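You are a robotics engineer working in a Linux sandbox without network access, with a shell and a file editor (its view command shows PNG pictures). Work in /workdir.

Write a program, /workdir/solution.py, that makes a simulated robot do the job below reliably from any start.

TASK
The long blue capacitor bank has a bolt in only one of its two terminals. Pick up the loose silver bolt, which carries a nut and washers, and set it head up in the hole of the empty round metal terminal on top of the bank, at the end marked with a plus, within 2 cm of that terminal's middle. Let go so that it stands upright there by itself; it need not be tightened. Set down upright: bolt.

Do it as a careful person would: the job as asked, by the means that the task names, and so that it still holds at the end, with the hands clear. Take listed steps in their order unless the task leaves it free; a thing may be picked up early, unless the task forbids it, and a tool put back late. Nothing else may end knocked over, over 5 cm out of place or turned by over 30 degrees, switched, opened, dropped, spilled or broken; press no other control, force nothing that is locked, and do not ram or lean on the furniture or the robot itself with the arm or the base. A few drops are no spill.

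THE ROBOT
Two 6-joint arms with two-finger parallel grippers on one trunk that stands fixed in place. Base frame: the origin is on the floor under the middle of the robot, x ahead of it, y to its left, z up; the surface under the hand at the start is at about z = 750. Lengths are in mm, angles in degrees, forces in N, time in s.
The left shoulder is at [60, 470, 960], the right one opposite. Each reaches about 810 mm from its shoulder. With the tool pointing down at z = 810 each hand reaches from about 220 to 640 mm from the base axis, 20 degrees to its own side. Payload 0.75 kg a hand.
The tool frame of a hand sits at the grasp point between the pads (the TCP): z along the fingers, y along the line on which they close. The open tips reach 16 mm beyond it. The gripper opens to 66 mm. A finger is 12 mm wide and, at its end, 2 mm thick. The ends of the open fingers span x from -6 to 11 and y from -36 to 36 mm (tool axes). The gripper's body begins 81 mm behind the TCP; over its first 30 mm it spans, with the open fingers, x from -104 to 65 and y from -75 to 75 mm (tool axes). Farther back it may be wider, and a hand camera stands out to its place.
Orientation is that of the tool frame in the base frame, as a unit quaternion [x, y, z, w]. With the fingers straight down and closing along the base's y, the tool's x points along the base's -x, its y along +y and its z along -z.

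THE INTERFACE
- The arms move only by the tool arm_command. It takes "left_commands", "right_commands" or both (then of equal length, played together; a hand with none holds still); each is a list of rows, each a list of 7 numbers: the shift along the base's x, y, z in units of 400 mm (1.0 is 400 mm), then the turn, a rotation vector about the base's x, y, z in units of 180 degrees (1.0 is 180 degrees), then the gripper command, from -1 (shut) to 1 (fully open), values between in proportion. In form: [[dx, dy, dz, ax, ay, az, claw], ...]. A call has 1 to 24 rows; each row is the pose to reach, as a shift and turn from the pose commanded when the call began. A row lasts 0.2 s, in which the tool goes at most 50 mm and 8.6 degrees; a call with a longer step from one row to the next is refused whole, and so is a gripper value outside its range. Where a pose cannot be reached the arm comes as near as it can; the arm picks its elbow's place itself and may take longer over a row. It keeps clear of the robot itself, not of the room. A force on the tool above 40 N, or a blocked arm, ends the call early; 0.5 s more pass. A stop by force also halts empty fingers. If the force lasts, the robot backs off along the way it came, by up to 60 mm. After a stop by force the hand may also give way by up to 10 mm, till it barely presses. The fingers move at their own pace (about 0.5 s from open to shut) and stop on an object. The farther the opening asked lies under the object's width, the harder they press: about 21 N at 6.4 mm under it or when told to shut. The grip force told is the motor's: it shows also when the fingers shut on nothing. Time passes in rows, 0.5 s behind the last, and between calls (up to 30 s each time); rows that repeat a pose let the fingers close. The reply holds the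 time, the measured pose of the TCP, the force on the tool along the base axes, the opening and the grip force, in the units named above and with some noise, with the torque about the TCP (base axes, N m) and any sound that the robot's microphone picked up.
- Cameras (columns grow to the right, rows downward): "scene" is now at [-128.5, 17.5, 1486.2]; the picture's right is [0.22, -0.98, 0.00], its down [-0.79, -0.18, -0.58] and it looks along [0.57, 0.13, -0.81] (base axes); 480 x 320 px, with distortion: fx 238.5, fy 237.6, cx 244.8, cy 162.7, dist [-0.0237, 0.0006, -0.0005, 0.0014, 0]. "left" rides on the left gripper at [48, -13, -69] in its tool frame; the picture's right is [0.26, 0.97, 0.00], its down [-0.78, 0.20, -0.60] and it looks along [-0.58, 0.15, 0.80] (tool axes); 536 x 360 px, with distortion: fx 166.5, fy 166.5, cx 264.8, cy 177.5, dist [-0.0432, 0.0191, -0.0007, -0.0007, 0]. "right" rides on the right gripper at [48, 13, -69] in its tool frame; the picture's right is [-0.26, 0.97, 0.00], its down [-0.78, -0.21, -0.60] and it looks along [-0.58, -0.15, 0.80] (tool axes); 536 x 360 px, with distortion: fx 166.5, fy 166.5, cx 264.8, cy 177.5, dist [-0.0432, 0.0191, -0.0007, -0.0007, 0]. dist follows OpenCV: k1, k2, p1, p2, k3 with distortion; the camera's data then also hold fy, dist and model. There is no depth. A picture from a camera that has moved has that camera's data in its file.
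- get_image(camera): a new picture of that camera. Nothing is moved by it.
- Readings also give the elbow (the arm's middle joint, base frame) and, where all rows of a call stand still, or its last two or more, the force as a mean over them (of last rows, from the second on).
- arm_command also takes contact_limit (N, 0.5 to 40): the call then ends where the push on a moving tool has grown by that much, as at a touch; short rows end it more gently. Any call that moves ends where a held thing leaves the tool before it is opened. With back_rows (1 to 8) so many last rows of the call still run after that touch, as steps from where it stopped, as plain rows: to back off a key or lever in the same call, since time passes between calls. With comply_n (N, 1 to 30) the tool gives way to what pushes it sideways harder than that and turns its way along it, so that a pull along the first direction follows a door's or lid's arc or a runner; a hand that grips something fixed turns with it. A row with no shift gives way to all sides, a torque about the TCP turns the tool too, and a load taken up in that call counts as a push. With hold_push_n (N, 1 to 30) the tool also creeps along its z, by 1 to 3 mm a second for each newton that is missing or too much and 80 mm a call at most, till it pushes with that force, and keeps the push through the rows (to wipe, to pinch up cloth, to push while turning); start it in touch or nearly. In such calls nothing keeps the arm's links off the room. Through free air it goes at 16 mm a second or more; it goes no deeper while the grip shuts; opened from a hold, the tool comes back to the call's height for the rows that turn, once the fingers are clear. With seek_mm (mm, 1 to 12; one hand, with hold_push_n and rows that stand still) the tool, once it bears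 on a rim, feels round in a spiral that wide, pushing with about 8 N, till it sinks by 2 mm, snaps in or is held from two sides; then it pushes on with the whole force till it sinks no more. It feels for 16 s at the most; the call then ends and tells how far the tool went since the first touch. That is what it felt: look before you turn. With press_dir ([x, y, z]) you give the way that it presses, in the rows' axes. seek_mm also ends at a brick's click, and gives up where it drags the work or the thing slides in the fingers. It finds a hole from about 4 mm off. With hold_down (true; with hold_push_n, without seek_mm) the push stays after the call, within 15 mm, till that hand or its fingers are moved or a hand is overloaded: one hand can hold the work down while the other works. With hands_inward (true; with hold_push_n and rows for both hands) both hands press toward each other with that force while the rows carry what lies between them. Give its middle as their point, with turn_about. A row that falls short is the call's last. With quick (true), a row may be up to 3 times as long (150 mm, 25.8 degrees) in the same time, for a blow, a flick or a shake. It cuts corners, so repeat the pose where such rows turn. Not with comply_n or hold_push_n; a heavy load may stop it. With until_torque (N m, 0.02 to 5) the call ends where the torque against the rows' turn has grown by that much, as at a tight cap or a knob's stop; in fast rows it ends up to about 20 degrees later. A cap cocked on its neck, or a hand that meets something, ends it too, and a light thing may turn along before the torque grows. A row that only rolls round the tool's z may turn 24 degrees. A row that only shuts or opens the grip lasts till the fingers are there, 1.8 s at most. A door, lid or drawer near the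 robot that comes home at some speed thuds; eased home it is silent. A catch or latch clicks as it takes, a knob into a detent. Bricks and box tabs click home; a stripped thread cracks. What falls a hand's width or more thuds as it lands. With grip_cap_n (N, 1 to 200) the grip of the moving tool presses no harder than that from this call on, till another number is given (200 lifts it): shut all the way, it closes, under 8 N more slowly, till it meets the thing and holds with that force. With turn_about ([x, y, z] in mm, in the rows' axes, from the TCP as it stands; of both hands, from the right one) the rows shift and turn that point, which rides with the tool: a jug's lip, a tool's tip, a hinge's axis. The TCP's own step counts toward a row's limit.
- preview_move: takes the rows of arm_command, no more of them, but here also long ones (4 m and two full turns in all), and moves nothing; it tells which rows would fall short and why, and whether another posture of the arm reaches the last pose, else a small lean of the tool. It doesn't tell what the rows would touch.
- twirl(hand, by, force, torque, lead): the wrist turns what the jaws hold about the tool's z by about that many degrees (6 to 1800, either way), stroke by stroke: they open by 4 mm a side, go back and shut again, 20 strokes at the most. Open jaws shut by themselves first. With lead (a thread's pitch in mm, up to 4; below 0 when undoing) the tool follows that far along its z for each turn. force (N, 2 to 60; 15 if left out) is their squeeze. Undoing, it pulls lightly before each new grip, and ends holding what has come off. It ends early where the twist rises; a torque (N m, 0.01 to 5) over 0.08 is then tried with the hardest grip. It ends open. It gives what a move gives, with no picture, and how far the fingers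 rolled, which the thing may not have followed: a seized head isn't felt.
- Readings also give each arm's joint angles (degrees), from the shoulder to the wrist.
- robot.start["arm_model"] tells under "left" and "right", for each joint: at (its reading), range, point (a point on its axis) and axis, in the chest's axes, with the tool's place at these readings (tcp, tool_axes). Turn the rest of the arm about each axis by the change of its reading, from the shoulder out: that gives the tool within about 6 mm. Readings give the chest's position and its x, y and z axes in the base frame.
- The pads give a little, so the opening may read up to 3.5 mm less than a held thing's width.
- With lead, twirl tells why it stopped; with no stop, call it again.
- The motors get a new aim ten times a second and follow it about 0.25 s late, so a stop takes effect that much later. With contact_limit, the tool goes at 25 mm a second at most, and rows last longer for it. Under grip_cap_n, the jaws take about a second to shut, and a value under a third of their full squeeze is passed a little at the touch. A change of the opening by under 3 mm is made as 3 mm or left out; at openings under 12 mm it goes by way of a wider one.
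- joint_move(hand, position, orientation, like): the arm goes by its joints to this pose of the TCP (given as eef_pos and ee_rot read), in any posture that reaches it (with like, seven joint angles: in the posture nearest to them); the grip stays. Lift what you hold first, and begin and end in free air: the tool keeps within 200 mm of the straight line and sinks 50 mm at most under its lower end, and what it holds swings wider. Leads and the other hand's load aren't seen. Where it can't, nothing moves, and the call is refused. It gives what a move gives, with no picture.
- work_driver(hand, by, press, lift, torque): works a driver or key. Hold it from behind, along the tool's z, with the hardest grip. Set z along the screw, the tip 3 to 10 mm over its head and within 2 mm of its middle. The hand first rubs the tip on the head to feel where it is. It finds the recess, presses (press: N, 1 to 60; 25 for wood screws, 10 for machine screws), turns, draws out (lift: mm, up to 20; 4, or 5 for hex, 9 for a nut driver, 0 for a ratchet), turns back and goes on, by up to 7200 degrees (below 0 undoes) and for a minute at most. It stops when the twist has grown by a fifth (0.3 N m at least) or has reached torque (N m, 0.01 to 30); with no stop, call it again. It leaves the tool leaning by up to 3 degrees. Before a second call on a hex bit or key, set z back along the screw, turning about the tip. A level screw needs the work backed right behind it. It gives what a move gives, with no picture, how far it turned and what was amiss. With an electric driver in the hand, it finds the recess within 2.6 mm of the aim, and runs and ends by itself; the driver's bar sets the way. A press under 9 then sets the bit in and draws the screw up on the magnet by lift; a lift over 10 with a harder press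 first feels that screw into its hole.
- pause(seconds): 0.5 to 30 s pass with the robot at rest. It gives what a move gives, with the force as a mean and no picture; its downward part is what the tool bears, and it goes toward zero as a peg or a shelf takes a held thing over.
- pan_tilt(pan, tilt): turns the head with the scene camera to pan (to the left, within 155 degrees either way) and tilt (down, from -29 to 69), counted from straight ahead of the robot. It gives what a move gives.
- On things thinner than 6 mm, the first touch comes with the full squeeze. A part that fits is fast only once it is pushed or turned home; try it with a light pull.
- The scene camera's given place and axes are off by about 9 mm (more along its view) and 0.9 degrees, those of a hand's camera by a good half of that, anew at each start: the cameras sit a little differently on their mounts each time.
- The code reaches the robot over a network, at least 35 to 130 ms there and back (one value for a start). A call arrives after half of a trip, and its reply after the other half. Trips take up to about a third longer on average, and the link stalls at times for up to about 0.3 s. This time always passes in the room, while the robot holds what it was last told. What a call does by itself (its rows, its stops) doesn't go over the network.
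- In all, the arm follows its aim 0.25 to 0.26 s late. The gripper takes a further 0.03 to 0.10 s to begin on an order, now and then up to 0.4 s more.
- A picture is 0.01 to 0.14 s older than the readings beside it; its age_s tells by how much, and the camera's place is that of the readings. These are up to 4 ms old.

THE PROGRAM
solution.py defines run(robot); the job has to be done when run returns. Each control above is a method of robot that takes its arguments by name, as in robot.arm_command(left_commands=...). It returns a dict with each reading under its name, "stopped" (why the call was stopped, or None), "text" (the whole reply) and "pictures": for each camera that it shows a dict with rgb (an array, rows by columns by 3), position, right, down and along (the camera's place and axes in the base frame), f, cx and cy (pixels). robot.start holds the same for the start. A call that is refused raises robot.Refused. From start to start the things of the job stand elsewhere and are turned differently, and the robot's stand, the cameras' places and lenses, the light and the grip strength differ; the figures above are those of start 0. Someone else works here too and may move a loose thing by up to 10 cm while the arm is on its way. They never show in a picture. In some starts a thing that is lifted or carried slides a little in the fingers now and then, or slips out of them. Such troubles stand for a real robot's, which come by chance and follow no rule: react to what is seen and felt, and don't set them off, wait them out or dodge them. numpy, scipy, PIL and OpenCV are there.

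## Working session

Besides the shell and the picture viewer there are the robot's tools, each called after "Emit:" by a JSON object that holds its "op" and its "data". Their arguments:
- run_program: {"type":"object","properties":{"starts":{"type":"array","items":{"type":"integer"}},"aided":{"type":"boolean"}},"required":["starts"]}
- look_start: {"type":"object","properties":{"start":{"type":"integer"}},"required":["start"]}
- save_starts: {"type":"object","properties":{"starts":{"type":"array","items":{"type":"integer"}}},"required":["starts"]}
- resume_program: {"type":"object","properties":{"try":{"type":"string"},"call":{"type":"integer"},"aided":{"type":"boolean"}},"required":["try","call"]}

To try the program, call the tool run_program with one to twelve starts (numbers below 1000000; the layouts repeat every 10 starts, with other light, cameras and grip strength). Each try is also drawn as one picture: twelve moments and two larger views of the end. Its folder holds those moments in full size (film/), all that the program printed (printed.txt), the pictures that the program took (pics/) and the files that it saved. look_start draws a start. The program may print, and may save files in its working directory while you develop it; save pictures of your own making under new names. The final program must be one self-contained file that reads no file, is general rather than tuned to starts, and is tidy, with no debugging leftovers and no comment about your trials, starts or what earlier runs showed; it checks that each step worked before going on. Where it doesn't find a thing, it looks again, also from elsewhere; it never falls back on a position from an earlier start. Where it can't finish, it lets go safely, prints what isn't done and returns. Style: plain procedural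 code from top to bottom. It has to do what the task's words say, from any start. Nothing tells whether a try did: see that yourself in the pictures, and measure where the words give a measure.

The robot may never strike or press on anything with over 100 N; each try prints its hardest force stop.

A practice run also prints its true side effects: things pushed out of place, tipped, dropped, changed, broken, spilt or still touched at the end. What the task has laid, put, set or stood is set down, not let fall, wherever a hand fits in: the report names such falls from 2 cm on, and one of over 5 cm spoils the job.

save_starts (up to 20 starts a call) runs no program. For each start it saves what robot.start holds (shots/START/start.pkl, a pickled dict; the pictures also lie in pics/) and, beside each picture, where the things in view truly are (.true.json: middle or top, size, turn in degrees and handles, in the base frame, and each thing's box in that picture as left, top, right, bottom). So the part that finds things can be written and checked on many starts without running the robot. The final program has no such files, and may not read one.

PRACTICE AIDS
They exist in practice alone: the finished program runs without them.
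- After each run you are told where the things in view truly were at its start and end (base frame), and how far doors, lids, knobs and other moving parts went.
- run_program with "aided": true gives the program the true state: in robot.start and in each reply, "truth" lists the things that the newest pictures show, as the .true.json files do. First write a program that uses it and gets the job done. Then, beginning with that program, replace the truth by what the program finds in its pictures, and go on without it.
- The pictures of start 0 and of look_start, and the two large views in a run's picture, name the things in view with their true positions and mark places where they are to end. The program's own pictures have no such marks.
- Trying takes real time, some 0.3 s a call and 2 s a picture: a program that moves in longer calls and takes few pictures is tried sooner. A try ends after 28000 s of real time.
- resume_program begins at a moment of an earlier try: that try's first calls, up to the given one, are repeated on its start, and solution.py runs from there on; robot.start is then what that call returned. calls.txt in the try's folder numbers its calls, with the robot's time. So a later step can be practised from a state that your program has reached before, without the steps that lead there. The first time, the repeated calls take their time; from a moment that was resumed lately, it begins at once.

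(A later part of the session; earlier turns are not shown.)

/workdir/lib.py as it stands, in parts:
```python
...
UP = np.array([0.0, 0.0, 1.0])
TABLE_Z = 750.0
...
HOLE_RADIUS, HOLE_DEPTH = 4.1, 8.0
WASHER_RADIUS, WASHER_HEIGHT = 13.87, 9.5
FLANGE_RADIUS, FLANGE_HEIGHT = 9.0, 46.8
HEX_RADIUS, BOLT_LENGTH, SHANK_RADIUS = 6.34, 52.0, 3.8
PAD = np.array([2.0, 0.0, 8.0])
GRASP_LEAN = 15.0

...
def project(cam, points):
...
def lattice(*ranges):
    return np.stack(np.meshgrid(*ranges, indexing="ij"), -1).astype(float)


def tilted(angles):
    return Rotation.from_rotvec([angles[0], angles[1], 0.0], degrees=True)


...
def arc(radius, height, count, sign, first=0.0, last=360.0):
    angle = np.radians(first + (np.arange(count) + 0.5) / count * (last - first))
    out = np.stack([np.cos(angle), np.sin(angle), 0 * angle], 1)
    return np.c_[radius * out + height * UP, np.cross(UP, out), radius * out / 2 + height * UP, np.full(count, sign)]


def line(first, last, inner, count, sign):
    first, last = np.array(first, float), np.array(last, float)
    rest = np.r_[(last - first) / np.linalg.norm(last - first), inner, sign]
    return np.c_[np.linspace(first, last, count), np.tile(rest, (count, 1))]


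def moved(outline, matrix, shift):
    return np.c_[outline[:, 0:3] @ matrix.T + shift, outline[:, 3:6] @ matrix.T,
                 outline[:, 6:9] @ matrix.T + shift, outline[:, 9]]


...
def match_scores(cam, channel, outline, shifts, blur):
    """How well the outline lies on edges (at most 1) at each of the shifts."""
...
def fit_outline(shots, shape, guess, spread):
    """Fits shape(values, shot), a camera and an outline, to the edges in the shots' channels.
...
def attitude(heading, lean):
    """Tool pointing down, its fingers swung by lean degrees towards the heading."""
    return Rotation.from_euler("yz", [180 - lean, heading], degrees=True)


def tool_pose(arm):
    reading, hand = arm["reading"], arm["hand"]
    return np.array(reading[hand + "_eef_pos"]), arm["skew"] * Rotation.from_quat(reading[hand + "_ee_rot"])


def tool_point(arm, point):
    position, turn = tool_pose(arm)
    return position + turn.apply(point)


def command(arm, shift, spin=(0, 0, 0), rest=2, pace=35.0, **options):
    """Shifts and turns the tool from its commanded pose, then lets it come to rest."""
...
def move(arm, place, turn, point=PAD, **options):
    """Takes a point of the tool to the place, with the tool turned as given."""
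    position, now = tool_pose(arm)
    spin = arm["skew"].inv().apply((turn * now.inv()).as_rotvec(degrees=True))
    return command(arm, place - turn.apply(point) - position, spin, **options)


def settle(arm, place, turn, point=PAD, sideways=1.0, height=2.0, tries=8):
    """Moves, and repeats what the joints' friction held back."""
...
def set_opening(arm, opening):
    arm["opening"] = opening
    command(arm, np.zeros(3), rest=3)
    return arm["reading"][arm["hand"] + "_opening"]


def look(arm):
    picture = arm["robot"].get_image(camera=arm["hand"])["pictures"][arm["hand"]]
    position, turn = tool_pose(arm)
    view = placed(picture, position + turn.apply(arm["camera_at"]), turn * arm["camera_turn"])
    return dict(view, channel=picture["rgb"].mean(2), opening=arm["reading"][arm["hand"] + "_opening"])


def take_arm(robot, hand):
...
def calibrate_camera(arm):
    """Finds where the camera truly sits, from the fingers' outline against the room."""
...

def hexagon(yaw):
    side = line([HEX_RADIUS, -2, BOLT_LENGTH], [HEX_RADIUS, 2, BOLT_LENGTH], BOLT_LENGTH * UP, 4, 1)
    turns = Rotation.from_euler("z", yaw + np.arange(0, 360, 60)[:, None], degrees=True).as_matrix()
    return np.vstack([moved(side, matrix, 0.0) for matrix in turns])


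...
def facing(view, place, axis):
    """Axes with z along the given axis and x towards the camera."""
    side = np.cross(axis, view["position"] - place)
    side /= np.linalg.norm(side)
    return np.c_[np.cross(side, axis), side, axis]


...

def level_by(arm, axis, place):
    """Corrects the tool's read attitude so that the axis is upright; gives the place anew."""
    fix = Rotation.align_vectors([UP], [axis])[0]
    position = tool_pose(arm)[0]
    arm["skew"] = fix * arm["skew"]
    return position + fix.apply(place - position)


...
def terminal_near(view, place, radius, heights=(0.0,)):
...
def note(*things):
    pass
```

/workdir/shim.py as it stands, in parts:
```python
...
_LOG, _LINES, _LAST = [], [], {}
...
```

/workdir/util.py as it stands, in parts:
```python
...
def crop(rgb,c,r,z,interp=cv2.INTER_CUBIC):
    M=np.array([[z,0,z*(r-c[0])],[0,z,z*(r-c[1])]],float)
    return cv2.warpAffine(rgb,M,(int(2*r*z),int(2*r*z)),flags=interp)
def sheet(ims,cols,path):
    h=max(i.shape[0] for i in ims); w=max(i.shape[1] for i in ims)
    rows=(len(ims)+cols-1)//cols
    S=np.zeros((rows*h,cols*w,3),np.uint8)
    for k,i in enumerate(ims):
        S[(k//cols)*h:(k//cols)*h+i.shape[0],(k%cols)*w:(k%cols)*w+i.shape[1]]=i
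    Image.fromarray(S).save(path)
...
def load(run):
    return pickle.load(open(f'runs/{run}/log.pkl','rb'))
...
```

View /tmp/see.png

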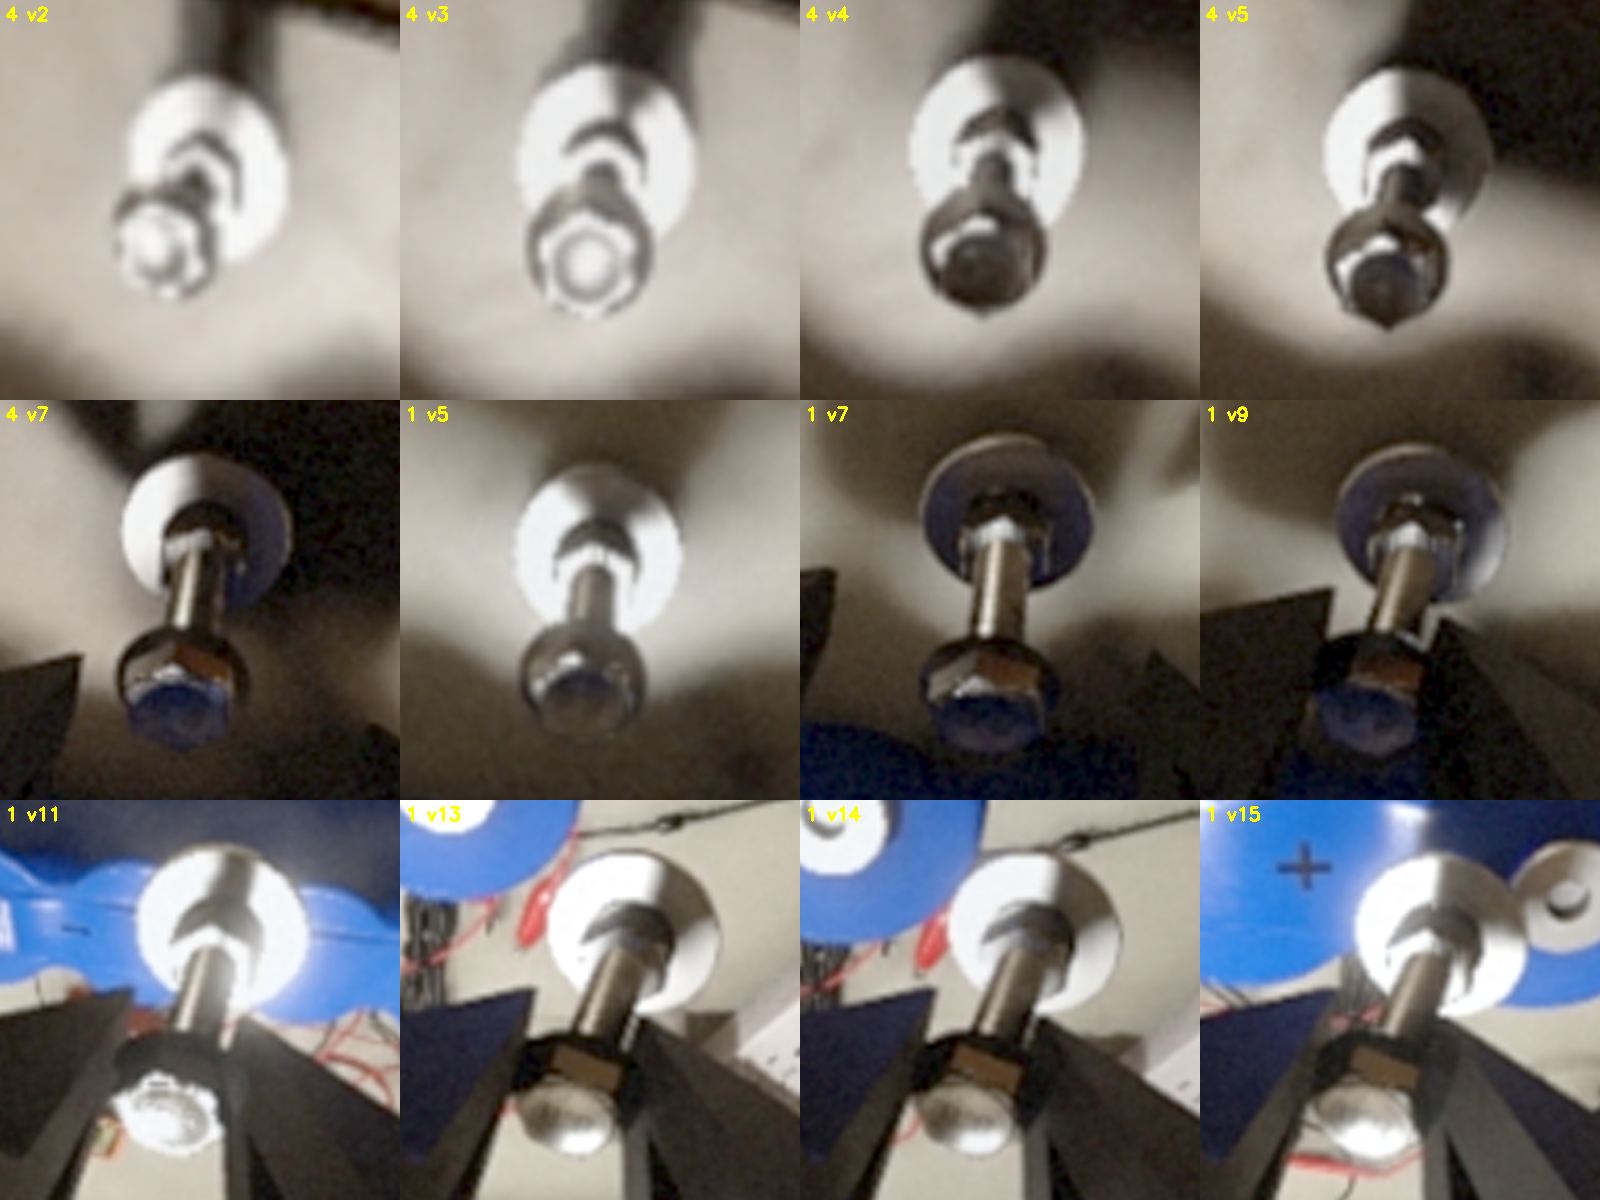

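```bash
cd /workdir && python - <<'EOF'
import pickle, numpy as np
L=pickle.load(open('runs/008_start1/log.pkl','rb'))
seen={}
for e in L[:8]:
    for k,v in (e[3] or {}).items(): seen.setdefault(k,v)
L=pickle.load(open('runs/008_start4/log.pkl','rb'))
for e in L[:8]:
    for k,v in (e[3] or {}).items(): seen.setdefault(k,v)
for k,v in seen.items(): print(v)
print(L[8][3])
print({k:v for k,v in L[0][0].items() if k!='rgb'})
EOF
```

```text
{'name': 'plus terminal bolt', 'centre': [302.0, -20.0, 776.0], 'size': [18.0, 18.0, 52.0], 'yaw': -111.0, 'tilt': 0, 'foot_top_z': [750.0, 802.0]}
{'name': 'plus terminal nut', 'centre': [302.0, -20.0, 765.0], 'handles': [[302.0, -20.0, 765.0]], 'moves': 'turns', 'axis': [0.0, 0.0, 1.0], 'pivot': [302.0, -20.0, 758.0], 'now': 90.0, 'shut_open': [0.0, 7862.0]}
{'name': 'plus terminal washer', 'centre': [302.0, -20.0, 758.0], 'moves': 'slides', 'axis': [0.0, 0.0, 1.0], 'now': -0.2, 'shut_open': [0.0, 27.0]}
{'name': 'plus spring washer', 'centre': [302.0, -20.0, 761.0], 'moves': 'slides', 'axis': [0.0, 0.0, 1.0], 'now': 0.3, 'shut_open': [0.0, 28.0]}
{'plus terminal bolt': {'name': 'plus terminal bolt', 'centre': [222.0, 28.0, 762.0], 'size': [18.0, 18.0, 52.0], 'yaw': -168.0, 'tilt': 98, 'foot_top_z': [746.0, 777.0]}, 'plus terminal washer': {'name': 'plus terminal washer', 'centre': [228.0, 12.0, 764.0], 'moves': 'slides', 'axis': [-0.34, 0.93, -0.13], 'now': 0.0, 'shut_open': [0.0, 27.0]}, 'plus terminal nut': {'name': 'plus terminal nut', 'centre': [226.0, 18.0, 763.0], 'handles': [[226.0, 18.0, 763.0]], 'moves': 'turns', 'axis': [-0.34, 0.93, -0.13], 'pivot': [228.0, 12.0, 764.0], 'now': 90.0, 'shut_open': [0.0, 7862.0]}}
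{'position': array([ 340.51144534,  139.4760172 , 1099.96939424]), 'right': array([ 0.1972764 ,  0.95641534, -0.21529449]), 'down': array([0.0303915 , 0.21353833, 0.97646185]), 'along': array([ 0.97987672, -0.199176  ,  0.01305918]), 'f': 166.5, 'cx': 264.8, 'cy': 177.5, 'fy': 166.5, 'dist': array([-0.0432,  0.0191, -0.0007, -0.0007,  0.    ]), 'model': 'radial', 'age_s': 0.021, 'opening': 40.0}
```

```bash
cd /workdir && cat > boltfit.py <<'EOF'
from lib import *
import lib

def gradient(channel, blur):
    smooth = cv2.GaussianBlur(channel.astype(np.float32), (0, 0), blur)
    return np.dstack([cv2.Scharr(smooth, cv2.CV_32F, 1, 0), cv2.Scharr(smooth, cv2.CV_32F, 0, 1)]) / 32

def parts(rw=13.8, hw=9.3, rf=9.0, hf=46.0, rn=7.3, hn=10.0, rs=3.9):
    washer = np.vstack([arc(rw, hw, 16, 0, 60, 140), arc(rw, hw, 16, 0, -140, -60), arc(rw, hw - 0.8, 18, 0, -60, 60)])
    nut = arc(rn, hn, 10, -1, -70, 70)
    flange = np.vstack([arc(rf, hf, 14, -1, 30, 115), arc(rf, hf, 14, -1, -115, -30)])
    shank = np.vstack([line([0, s * rs, 21], [0, s * rs, 28], 25 * UP, 5, 0) for s in (1, -1)])
    return washer, nut, flange, shank

def hexagon(yaw, sign=0, r=6.4, h=51.6):
    side = line([r, -2, h], [r, 2, h], h * UP, 4, sign)
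    turns = Rotation.from_euler("z", yaw + np.arange(0, 360, 60)[:, None], degrees=True).as_matrix()
    return np.vstack([moved(side, matrix, 0.0) for matrix in turns])

WASHER, NUT, FLANGE, SHANK = parts()
BODY = np.vstack([WASHER, NUT, FLANGE, SHANK])

def fit_bolt(view, tip, axis, body=None):
    body = BODY if body is None else body
    base = facing(view, tip, axis)
    def pose(values):
        return values[:3], base @ tilted(values[3:5]).apply(UP)
    def shape(values, shot):
        foot, direction = pose(values)
        return shot, moved(body, facing(shot, foot, direction), foot)
    values, borne = fit_outline([view], shape, np.r_[tip, 0, 0], [10, 10, 10, 8, 8])
    tip, axis = pose(values)
    return {"tip": tip, "axis": axis, "washer": borne[:50].mean(), "nut": borne[50:60].mean(), "head": borne[60:88].mean(), "support": borne.mean()}

def standing_bolts(view, feet, step, count, slack=5):
    face = facing(view, feet.reshape(-1, 3).mean(0), UP)
    washer = match_scores(view, view["channel"], moved(np.vstack([WASHER[::2], NUT[::2]]), face, 0.0), feet, 1.0)
    head = match_scores(view, view["channel"], moved(FLANGE[::2], face, 0.0), feet, 1.0)
    slack = int(np.ceil(slack / step))
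    total = washer + 0.5 * maximum_filter(head, (2 * slack + 1, 2 * slack + 1, 1))
    peaks = np.argwhere(total == maximum_filter(total, (2 * slack + 1, 2 * slack + 1, 9)))
    found = []
    for i, j, k in sorted(peaks, key=lambda peak: -total[tuple(peak)])[:count]:
        near = np.s_[max(i - slack, 0):i + slack + 1, max(j - slack, 0):j + slack + 1, k]
        top = feet[near].reshape(-1, 3)[head[near].argmax()] + FLANGE_HEIGHT * UP
        disc = feet[i, j, k] + WASHER_HEIGHT * UP
        axis = (top - disc) / np.linalg.norm(top - disc)
        found.append(dict(fit_bolt(view, disc - WASHER_HEIGHT * axis, axis), score=total[i, j, k]))
    return sorted(found, key=lambda bolt: -bolt["support"])

def draw(view, bolt, r=None, size=300, label=''):
    import util
    o = moved(BODY, facing(view, bolt['tip'], bolt['axis']), bolt['tip'])
    px = project(view, o[:, :3]); c = (px.min(0) + px.max(0)) / 2; r = r or np.ptp(px, axis=0).max() * 0.7
    z = size / 2 / r
    im = util.crop(util.gam(view['rgb'], 0.6), c, r, z)
    for u in px: cv2.circle(im, (int(round(z * (u[0] - c[0] + r))), int(round(z * (u[1] - c[1] + r)))), 1, (0, 255, 0), -1)
    cv2.putText(im, label, (3, 15), 0, 0.5, (255, 255, 0), 1)
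    return im
EOF
cat > t1.py <<'EOF'
from boltfit import *
import pickle, util
np.set_printoptions(precision=3,suppress=True,linewidth=200)
ims=[]
for run,idx,tip in (('008_start4',range(2,8),[243,-4,751]),('008_start1',range(2,9),[304,-16,747]),('007_start1',[5],[304,-16,747])):
    L=pickle.load(open(f'runs/{run}/log.pkl','rb'))
    for i in idx:
        v=L[i][0]; v['channel']=160*(v['rgb'][...,:2].mean(2)/160)**0.7
        span=np.arange(-12,12.1,1.0)
        f=standing_bolts(v,np.array(tip)+lattice(span,span,[-6,0,6]),1.0,2)
        b=f[0]
        print(run,i,b['tip'].round(1),b['axis'],*(round(b[k],2) for k in ('washer','nut','head','support','score')), round(f[-1]['support'],2))
        ims.append(draw(v,b,label=f'{run[-1]} v{i}'))
util.sheet(ims,5,'/tmp/see.png')
EOF
python t1.py
```

```text
008_start4 2 [254.2   0.2 749.8] [-0.018 -0.032  0.999] 0.9 1.0 0.96 0.89 1.04 0.27
008_start4 3 [248.4  -3.6 750.1] [-0.024 -0.033  0.999] 0.86 1.0 1.0 0.85 1.07 0.85
008_start4 4 [247.8  -4.6 746.6] [-0.012 -0.035  0.999] 0.9 0.9 1.0 0.89 1.09 0.89
008_start4 5 [246.8  -5.4 746.4] [-0.011 -0.035  0.999] 0.86 0.8 1.0 0.86 1.06 0.86
008_start4 6 [246.4  -6.2 747.2] [-0.017 -0.032  0.999] 0.7 0.9 1.0 0.8 1.06 0.8
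008_start4 7 [244.6  -7.1 749.3] [-0.024 -0.032  0.999] 0.92 1.0 0.93 0.89 0.99 0.89
008_start1 2 [301.  -17.6 746.3] [0.044 0.002 0.999] 0.96 1.0 0.96 0.97 1.01 0.36
008_start1 3 [300.2 -16.9 748.9] [0.037 0.01  0.999] 0.88 1.0 0.96 0.89 0.92 0.89
008_start1 4 [304.8 -16.2 748.9] [0.008 0.001 1.   ] 0.9 0.9 0.96 0.92 0.95 0.92
008_start1 5 [305.1 -16.  748.1] [ 0.007 -0.001  1.   ] 0.9 0.9 0.93 0.92 0.99 0.92
008_start1 6 [304.6 -16.  748.7] [0.019 0.002 1.   ] 0.58 0.8 0.93 0.69 0.82 0.28
008_start1 7 [304.  -16.  749.7] [0.018 0.004 1.   ] 0.7 0.6 0.89 0.72 0.77 0.14
008_start1 8 [304.2 -15.9 749. ] [0.021 0.004 1.   ] 0.72 0.6 1.0 0.76 0.89 0.76
007_start1 5 [304.6 -16.  749.3] [0.019 0.003 1.   ] 0.72 0.7 0.96 0.78 0.83 0.78
```

View /tmp/see.png

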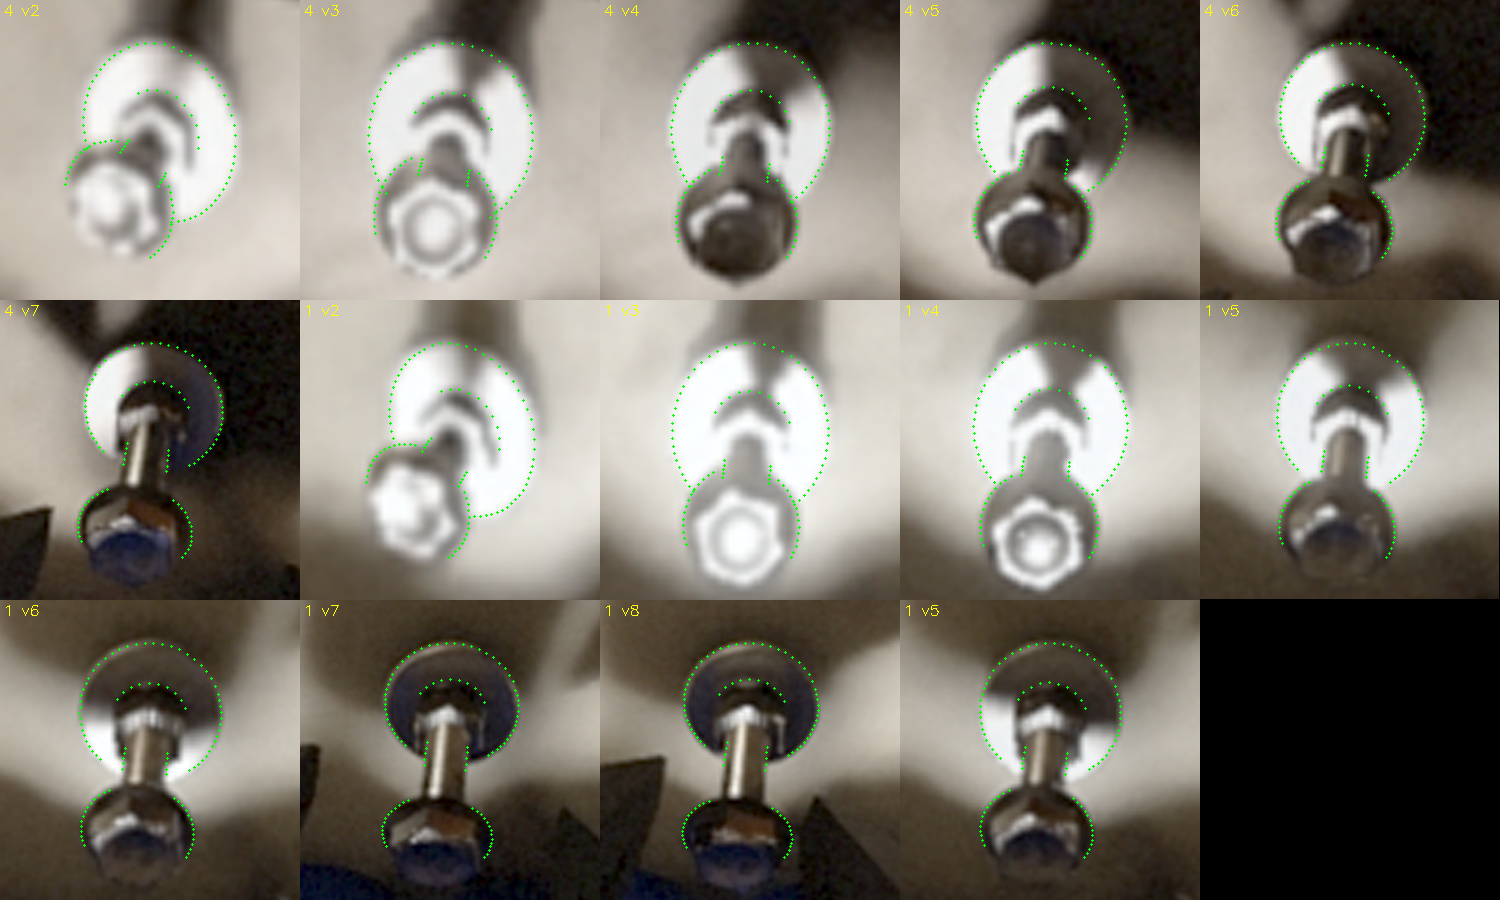

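```bash
cd /workdir && python - <<'EOF'
s=open('lib.py').read()
a=s.index('def hexagon(yaw):'); b=s.index('def level_by(')
new='''BOLT_OUTLINE = np.vstack([arc(WASHER_RADIUS, WASHER_HEIGHT, 16, 0, 60, 140),
                          arc(WASHER_RADIUS, WASHER_HEIGHT, 16, 0, -140, -60),
                          arc(WASHER_RADIUS, WASHER_HEIGHT - 0.8, 18, 0, -60, 60),
                          arc(SPRING_RADIUS, WASHER_HEIGHT + 0.7, 10, -1, -70, 70),
                          arc(FLANGE_RADIUS, FLANGE_HEIGHT, 14, -1, 30, 115),
                          arc(FLANGE_RADIUS, FLANGE_HEIGHT, 14, -1, -115, -30),
                          line([0, SHANK_RADIUS, 21], [0, SHANK_RADIUS, 28], 25 * UP, 5, 0),
                          line([0, -SHANK_RADIUS, 21], [0, -SHANK_RADIUS, 28], 25 * UP, 5, 0)])
WASHERS, FLANGE = np.s_[:60], np.s_[60:88]


def facing(view, place, axis):
    """Axes with z along the given axis and x towards the camera."""
    side = np.cross(axis, view["position"] - place)
    side /= np.linalg.norm(side)
    return np.c_[np.cross(side, axis), side, axis]


def fit_bolt(view, tip, axis):
    base = facing(view, tip, axis)

    def pose(values):
        return values[:3], base @ tilted(values[3:5]).apply(UP)

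    def shape(values, shot):
        foot, direction = pose(values)
        return shot, moved(BOLT_OUTLINE, facing(shot, foot, direction), foot)

    values, borne = fit_outline([view], shape, np.r_[tip, 0, 0], [10, 10, 10, 8, 8])
    tip, axis = pose(values)
    return {"tip": tip, "axis": axis, "washer": borne[WASHERS].mean(), "head": borne[FLANGE].mean(), "support": borne.mean()}


def standing_bolts(view, feet, step, count):
    """The best matches for an upright bolt with its tip on the lattice of feet, best first."""
    outline = moved(BOLT_OUTLINE, facing(view, feet.reshape(-1, 3).mean(0), UP), 0.0)
    washer = match_scores(view, view["channel"], outline[WASHERS][::2], feet, 1.0)
    head = match_scores(view, view["channel"], outline[FLANGE][::2], feet, 1.0)
    slack = int(np.ceil(5 / step))
    total = washer + 0.5 * maximum_filter(head, (2 * slack + 1, 2 * slack + 1, 1))
    peaks = np.argwhere(total == maximum_filter(total, (2 * slack + 1, 2 * slack + 1, 9)))
    found = []
    for i, j, k in sorted(peaks, key=lambda peak: -total[tuple(peak)])[:count]:
        near = np.s_[max(i - slack, 0):i + slack + 1, max(j - slack, 0):j + slack + 1, k]
        top = feet[near].reshape(-1, 3)[head[near].argmax()] + FLANGE_HEIGHT * UP
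        disc = feet[i, j, k] + WASHER_HEIGHT * UP
        axis = (top - disc) / np.linalg.norm(top - disc)
        found.append(dict(fit_bolt(view, disc - WASHER_HEIGHT * axis, axis), score=total[i, j, k]))
    return sorted(found, key=lambda bolt: -bolt["support"])


def bolt_near(view, tip, radius, heights=(0.0,)):
    span = np.arange(-radius, radius + 0.1, 1.0)
    bolt = standing_bolts(view, tip + lattice(span, span, heights), 1.0, 2)[0]
    note("bolt", bolt)
    return bolt if bolt["washer"] > 0.5 and bolt["support"] > 0.55 else None


'''
s=s[:a]+new+s[b:]
s=s.replace("WASHER_RADIUS, WASHER_HEIGHT = 13.87, 9.5","WASHER_RADIUS, WASHER_HEIGHT, SPRING_RADIUS = 13.8, 9.3, 7.3")
s=s.replace("FLANGE_RADIUS, FLANGE_HEIGHT = 9.0, 46.8","FLANGE_RADIUS, FLANGE_HEIGHT = 9.0, 46.0")
s=s.replace("6.34, 52.0, 3.8","6.34, 52.0, 3.9").replace("PAD = np.array([2.0, 0.0, 8.0])","PAD = np.array([2.5, 0.0, 16.0])").replace("GRASP_LEAN = 15.0","GRASP_LEAN = 8.0")
s=s.replace('channel=picture["rgb"].mean(2)','channel=160 * (picture["rgb"][..., :2].mean(2) / 160) ** 0.7')
open('lib.py','w').write(s)
EOF
cat > exp.py <<'EOF'
def run(robot):
    truth = {t["name"]: t for t in robot.start["truth"]}
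    bank = np.array(truth["supercapacitor bank"]["centre"])
    goal = bank + [-25, 161, 72]
    right = take_arm(robot, "right")
    if tool_pose(right)[0][1] > -350:
        move(right, np.array([330.0, -420.0, 1060.0]), attitude(0, 0))
    arm = take_arm(robot, "left")
    command(arm, max(1130 - tool_pose(arm)[0][2], 0) * UP, rest=0)
    calibrate_camera(arm)

    turn = attitude(0, GRASP_LEAN)
    move(arm, np.array([bank[0] - 100, bank[1], 980]), turn)
    view = look(arm)
    yaw = _LAST["truth"]["plus terminal bolt"]["yaw"]
    turn = attitude((yaw + 25) % 60 - 25, GRASP_LEAN)
    feet = lattice(np.arange(-150, -30, 1.5), np.arange(-220, 220, 1.5), [0.0]) + [bank[0], bank[1], TABLE_Z]
    found = standing_bolts(view, feet, 1.5, 4)
    note("survey", found)
    tip = found[0]["tip"]
    tip = view["position"] + (tip - view["position"]) * (TABLE_Z - view["position"][2]) / (tip[2] - view["position"][2])
    set_opening(arm, 36.0)
    H = 48.0
    for gap, side, radius, heights in ((100, 0, 25, (-10, 0, 10)), (55, 0, 12, (0,)), (30, 25, 8, (0,)), (30, -25, 8, (0,)), (25, 0, 8, (0,)), (10, 0, 8, (0,))):
        settle(arm, tip + (H + gap) * UP + [0, side, 0], turn, sideways=0.6 + gap / 12, height=1.5 + gap / 6)
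        bolt = bolt_near(look(arm), tip, radius, heights)
        if bolt:
            tip = level_by(arm, bolt["axis"], bolt["tip"]) if gap > 50 else bolt["tip"]
        note("gap", gap, tip + H * UP - tool_point(arm, PAD))
    for _ in range(14):
        miss = tip + H * UP - tool_point(arm, PAD)
        note("down", miss)
        if miss[2] > -0.6:
            break
        move(arm, tip + H * UP + max(-miss[2] - 3, -miss[2] * 0.3) * UP, turn)
    bolt = bolt_near(look(arm), tip, 5)
    note("at", tool_point(arm, PAD) - bolt["tip"])
    tip = bolt["tip"]
    arm["opening"] = 0.0
    command(arm, np.zeros(3), rest=5, grip_cap_n=4.0)
    note("opening", arm["reading"]["left_opening"], arm["reading"]["left_gripper_force"])
    bolt = bolt_near(look(arm), tip, 5)
    command(arm, np.zeros(3), rest=3, grip_cap_n=200.0)
    note("opening", arm["reading"]["left_opening"], arm["reading"]["left_gripper_force"])
    bolt = bolt_near(look(arm), tip, 5)
    position, now = tool_pose(arm)
    held = now.inv().apply(tip - position)
    note("held", held)
    move(arm, tip + 40 * UP, turn, held)
    bolt_near(look(arm), tool_point(arm, held), 5)
    move(arm, tip + 225 * UP, turn, held)
    note("opening", arm["reading"]["left_opening"])
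    bolt_near(look(arm), tool_point(arm, held), 5)
    settle(arm, goal + 60 * UP, turn, held, 4, 8)
    note("opening", arm["reading"]["left_opening"])
    view = look(arm)
    terminal = terminal_near(view, goal, 30, (-10, 0, 10))
    goal = terminal["middle"]
    aims = []
    for offset in ([0, 32, 30], [0, 32, 12], [0, -32, 12]):
        settle(arm, goal + offset, turn, held, 2, 3)
        view = look(arm)
        bolt = bolt_near(view, tool_point(arm, held), 5)
        terminal = terminal_near(view, goal, 8)
        position, now = tool_pose(arm)
        if bolt:
            held = now.inv().apply(bolt["tip"] - position)
            note("held", held, now.inv().apply(bolt["axis"]))
        if terminal:
            aims.append(terminal["middle"])
            goal = terminal["middle"]
    goal = np.mean(aims[-2:], 0)
    settle(arm, goal + 12 * UP, turn, held, 0.6, 2)
    for _ in range(10):
        miss = tool_point(arm, held) - goal
        note("miss", miss, arm["reading"]["left_force"])
        if miss[2] < 2.5:
            break
        move(arm, goal + max(miss[2] - 3, 1.5) * UP, turn, held)
    look(arm)
    command(arm, np.zeros(3), rest=3, hold_push_n=5.0, seek_mm=4.0, press_dir=[0, 0, -1])
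    note("miss", tool_point(arm, held) - goal, arm["reading"]["left_force"], arm["reading"]["left_opening"])
    bolt_near(look(arm), tool_point(arm, held), 5)
    set_opening(arm, 36.0)
    bolt_near(look(arm), tool_point(arm, held), 5)
    command(arm, 70 * UP)
    bolt_near(look(arm), goal - 8 * UP, 8)
EOF
cat lib.py exp.py shim.py > solution.py
```

```text
(no output)
```

Emit:
{"op": "run_program", "data": {"starts": [1,4], "aided": true}}

```text
start 1: the program ran to its end; ended at 85 s after 62 calls; force stops 1, the hardest at 40 N; side effects: none; picture: runs/010_start1/film.png
truly, at the start (base frame, mm): plus terminal bolt middle [302.0, -20.0, 776.0], turned -111.0 degrees; supercapacitor bank middle [385.0, 49.0, 821.0], turned -82.0 degrees; minus terminal bolt middle [409.0, -117.0, 919.0], turned -82.0 degrees; minus terminal nut middle [409.0, -117.0, 900.0], turned to 90.0 degrees (shut 0.0, open 12470.0); minus terminal washer middle [409.0, -117.0, 894.0], slid to -0.0 (shut 0.0, open 43.0); fan rotor middle [296.0, 428.0, 858.0], turned to -0.0 degrees (shut 0.0, open 360.0); plus terminal washer middle [302.0, -20.0, 758.0], slid to -0.2 (shut 0.0, open 27.0); hand fan middle [296.0, 428.0, 831.0], turned 51.0 degrees; pliers handle middle [317.0, -197.0, 756.0], turned to 5.0 degrees (shut 0.0, open 34.0); pliers middle [338.0, -199.0, 756.0], turned 81.0 degrees; red tape marker middle [405.0, 369.0, 776.0], turned -91.0 degrees; adapter plus wire middle [419.0, 392.0, 779.0]; red-flagged bare wire end middle [441.0, 422.0, 779.0], turned -90.0 degrees; power adapter middle [536.0, 322.0, 791.0], turned -115.0 degrees; adapter plus wire middle [402.0, 322.0, 759.0]; power strip middle [477.0, 374.0, 766.0], turned -115.0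 degrees
truly, at the end (base frame, mm): plus terminal bolt middle [372.0, 164.0, 913.0], turned -130.0 degrees; supercapacitor bank middle [387.0, 37.0, 821.0], turned -82.0 degrees; plus terminal nut middle [371.0, 169.0, 903.0], turned to 90.0 degrees (shut 0.0, open 7862.0); plus spring washer middle [371.0, 171.0, 899.0], slid to 0.3 (shut 0.0, open 28.0); plus terminal washer middle [371.0, 171.0, 898.0], slid to 0.0 (shut 0.0, open 27.0); taped splice middle [424.0, 273.0, 755.0], turned -90.0 degrees; adapter plus wire middle [455.0, 223.0, 755.0]; red alligator clip middle [473.0, 225.0, 756.0], turned -15.0 degrees; red tape flag middle [469.0, 196.0, 752.0], turned -90.0 degrees; red alligator clip lever middle [478.0, 230.0, 756.0], turned to -0.0 degrees (shut 0.0, open 38.0); adapter plus wire middle [402.0, 322.0, 759.0]; red tape marker middle [405.0, 369.0, 776.0], turned -91.0 degrees; red clip lead middle [501.0, 140.0, 758.0]; fan rotor middle [296.0, 428.0, 858.0], turned to -0.0 degrees (shut 0.0, open 360.0); tied hank of adapter cord middle [514.0, 175.0, 758.0], turned -90.0 degrees; adapter cord middle [538.0, 238.0, 771.0]
truly, parts that move: minus terminal nut turns from 0 (shut) to 12470 (open) degrees: 90 at the start, 90 to 90 on the way, 90 at the end; minus terminal washer slides from 0 (shut) to 43 (open) mm: -0 at the start, -0 to -0 on the way, -0 at the end; fan rotor turns from 0 (shut) to 360 (open) degrees: -0 at the start, -0 to -0 on the way, -0 at the end; plus terminal washer slides from 0 (shut) to 27 (open) mm: -0.2 at the start, -0.2 to 0 on the way, 0 at the end; pliers handle turns from 0 (shut) to 34 (open) degrees: 5 at the start, 5 to 5 on the way, 5 at the end; black alligator clip lever turns from 0 (shut) to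 38 (open) degrees: -0 at the start, -0 to -0 on the way, -0 at the end; plus terminal nut turns from 0 (shut) to 7862 (open) degrees: 90 at the start, 90 to 90 on the way, 90 at the end; plus spring washer slides from 0 (shut) to 28 (open) mm: 0.3 at the start, 0.3 to 0.3 on the way, 0.3 at the end

start 4: the program ran to its end; ended at 98 s after 73 calls; force stops 0; side effects: plus bolt tipped; plus bolt was dropped, not set down; picture: runs/010_start4/film.png
truly, at the start (base frame, mm): plus terminal bolt middle [237.0, -12.0, 776.0], turned -114.0 degrees; supercapacitor bank middle [335.0, 49.0, 821.0], turned -82.0 degrees; minus terminal bolt middle [359.0, -117.0, 919.0], turned -82.0 degrees; minus terminal nut middle [359.0, -117.0, 900.0], turned to 90.0 degrees (shut 0.0, open 12470.0); minus terminal washer middle [359.0, -117.0, 894.0], slid to -0.0 (shut 0.0, open 43.0); plus terminal nut middle [237.0, -12.0, 765.0], turned to 90.0 degrees (shut 0.0, open 7862.0); plus terminal washer middle [237.0, -12.0, 758.0], slid to -0.2 (shut 0.0, open 27.0); fan rotor middle [246.0, 428.0, 858.0], turned to -0.0 degrees (shut 0.0, open 360.0); adapter minus wire middle [430.0, 66.0, 752.0]; black meter lead middle [466.0, 22.0, 762.0]; red meter lead middle [468.0, 43.0, 764.0]; pliers handle middle [267.0, -197.0, 756.0], turned to 5.0 degrees (shut 0.0, open 34.0); red banana plug middle [504.0, -49.0, 783.0], turned -97.0 degrees; black banana plug middle [501.0, -68.0, 783.0], turned -97.0 degrees; pliers middle [288.0, -199.0, 756.0], turned 81.0 degrees; hand fan middle [246.0, 428.0, 831.0], turned 51.0 degrees
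truly, at the end (base frame, mm): supercapacitor bank middle [334.0, 50.0, 821.0], turned -82.0 degrees; red alligator clip middle [423.0, 225.0, 756.0], turned -15.0 degrees; adapter plus wire middle [352.0, 322.0, 759.0]; red tape flag middle [420.0, 196.0, 752.0], turned -90.0 degrees; red alligator clip lever middle [428.0, 230.0, 756.0], turned to -0.0 degrees (shut 0.0, open 38.0); adapter plus wire middle [414.0, 140.0, 754.0]; red tape marker middle [355.0, 368.0, 776.0], turned -91.0 degrees; fan rotor middle [246.0, 428.0, 858.0], turned to -0.0 degrees (shut 0.0, open 360.0); red clip lead middle [451.0, 140.0, 758.0]; tied hank of adapter cord middle [464.0, 175.0, 758.0], turned -90.0 degrees; adapter cord middle [488.0, 238.0, 771.0]; adapter plus wire middle [369.0, 392.0, 779.0]; hand fan middle [246.0, 428.0, 831.0], turned 51.0 degrees; power adapter middle [486.0, 322.0, 791.0], turned -115.0 degrees; fan button middle [260.0, 416.0, 792.0], slid to -0.0 (shut 0.0, open 2.0); adapter minus wire middle [430.0, 66.0, 752.0]
truly, parts that move: minus terminal nut turns from 0 (shut) to 12470 (open) degrees: 90 at the start, 90 to 90 on the way, 90 at the end; minus terminal washer slides from 0 (shut) to 43 (open) mm: -0 at the start, -0 to -0 on the way, -0 at the end; plus terminal nut turns from 0 (shut) to 7862 (open) degrees: 90 at the start, 90 to 90 on the way, 90 at the end; plus terminal washer slides from 0 (shut) to 27 (open) mm: -0.2 at the start, -0.2 to -0.2 on the way, -0.2 at the end; fan rotor turns from 0 (shut) to 360 (open) degrees: -0 at the start, -0 to -0 on the way, -0 at the end; pliers handle turns from 0 (shut) to 34 (open) degrees: 5 at the start, 5 to 5 on the way, 5 at the end; black alligator clip lever turns from 0 (shut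) to 38 (open) degrees: -0 at the start, -0 to -0 on the way, -0 at the end; plus spring washer slides from 0 (shut) to 28 (open) mm: 0.3 at the start, 0.3 to 0.3 on the way, 0.3 at the end
```

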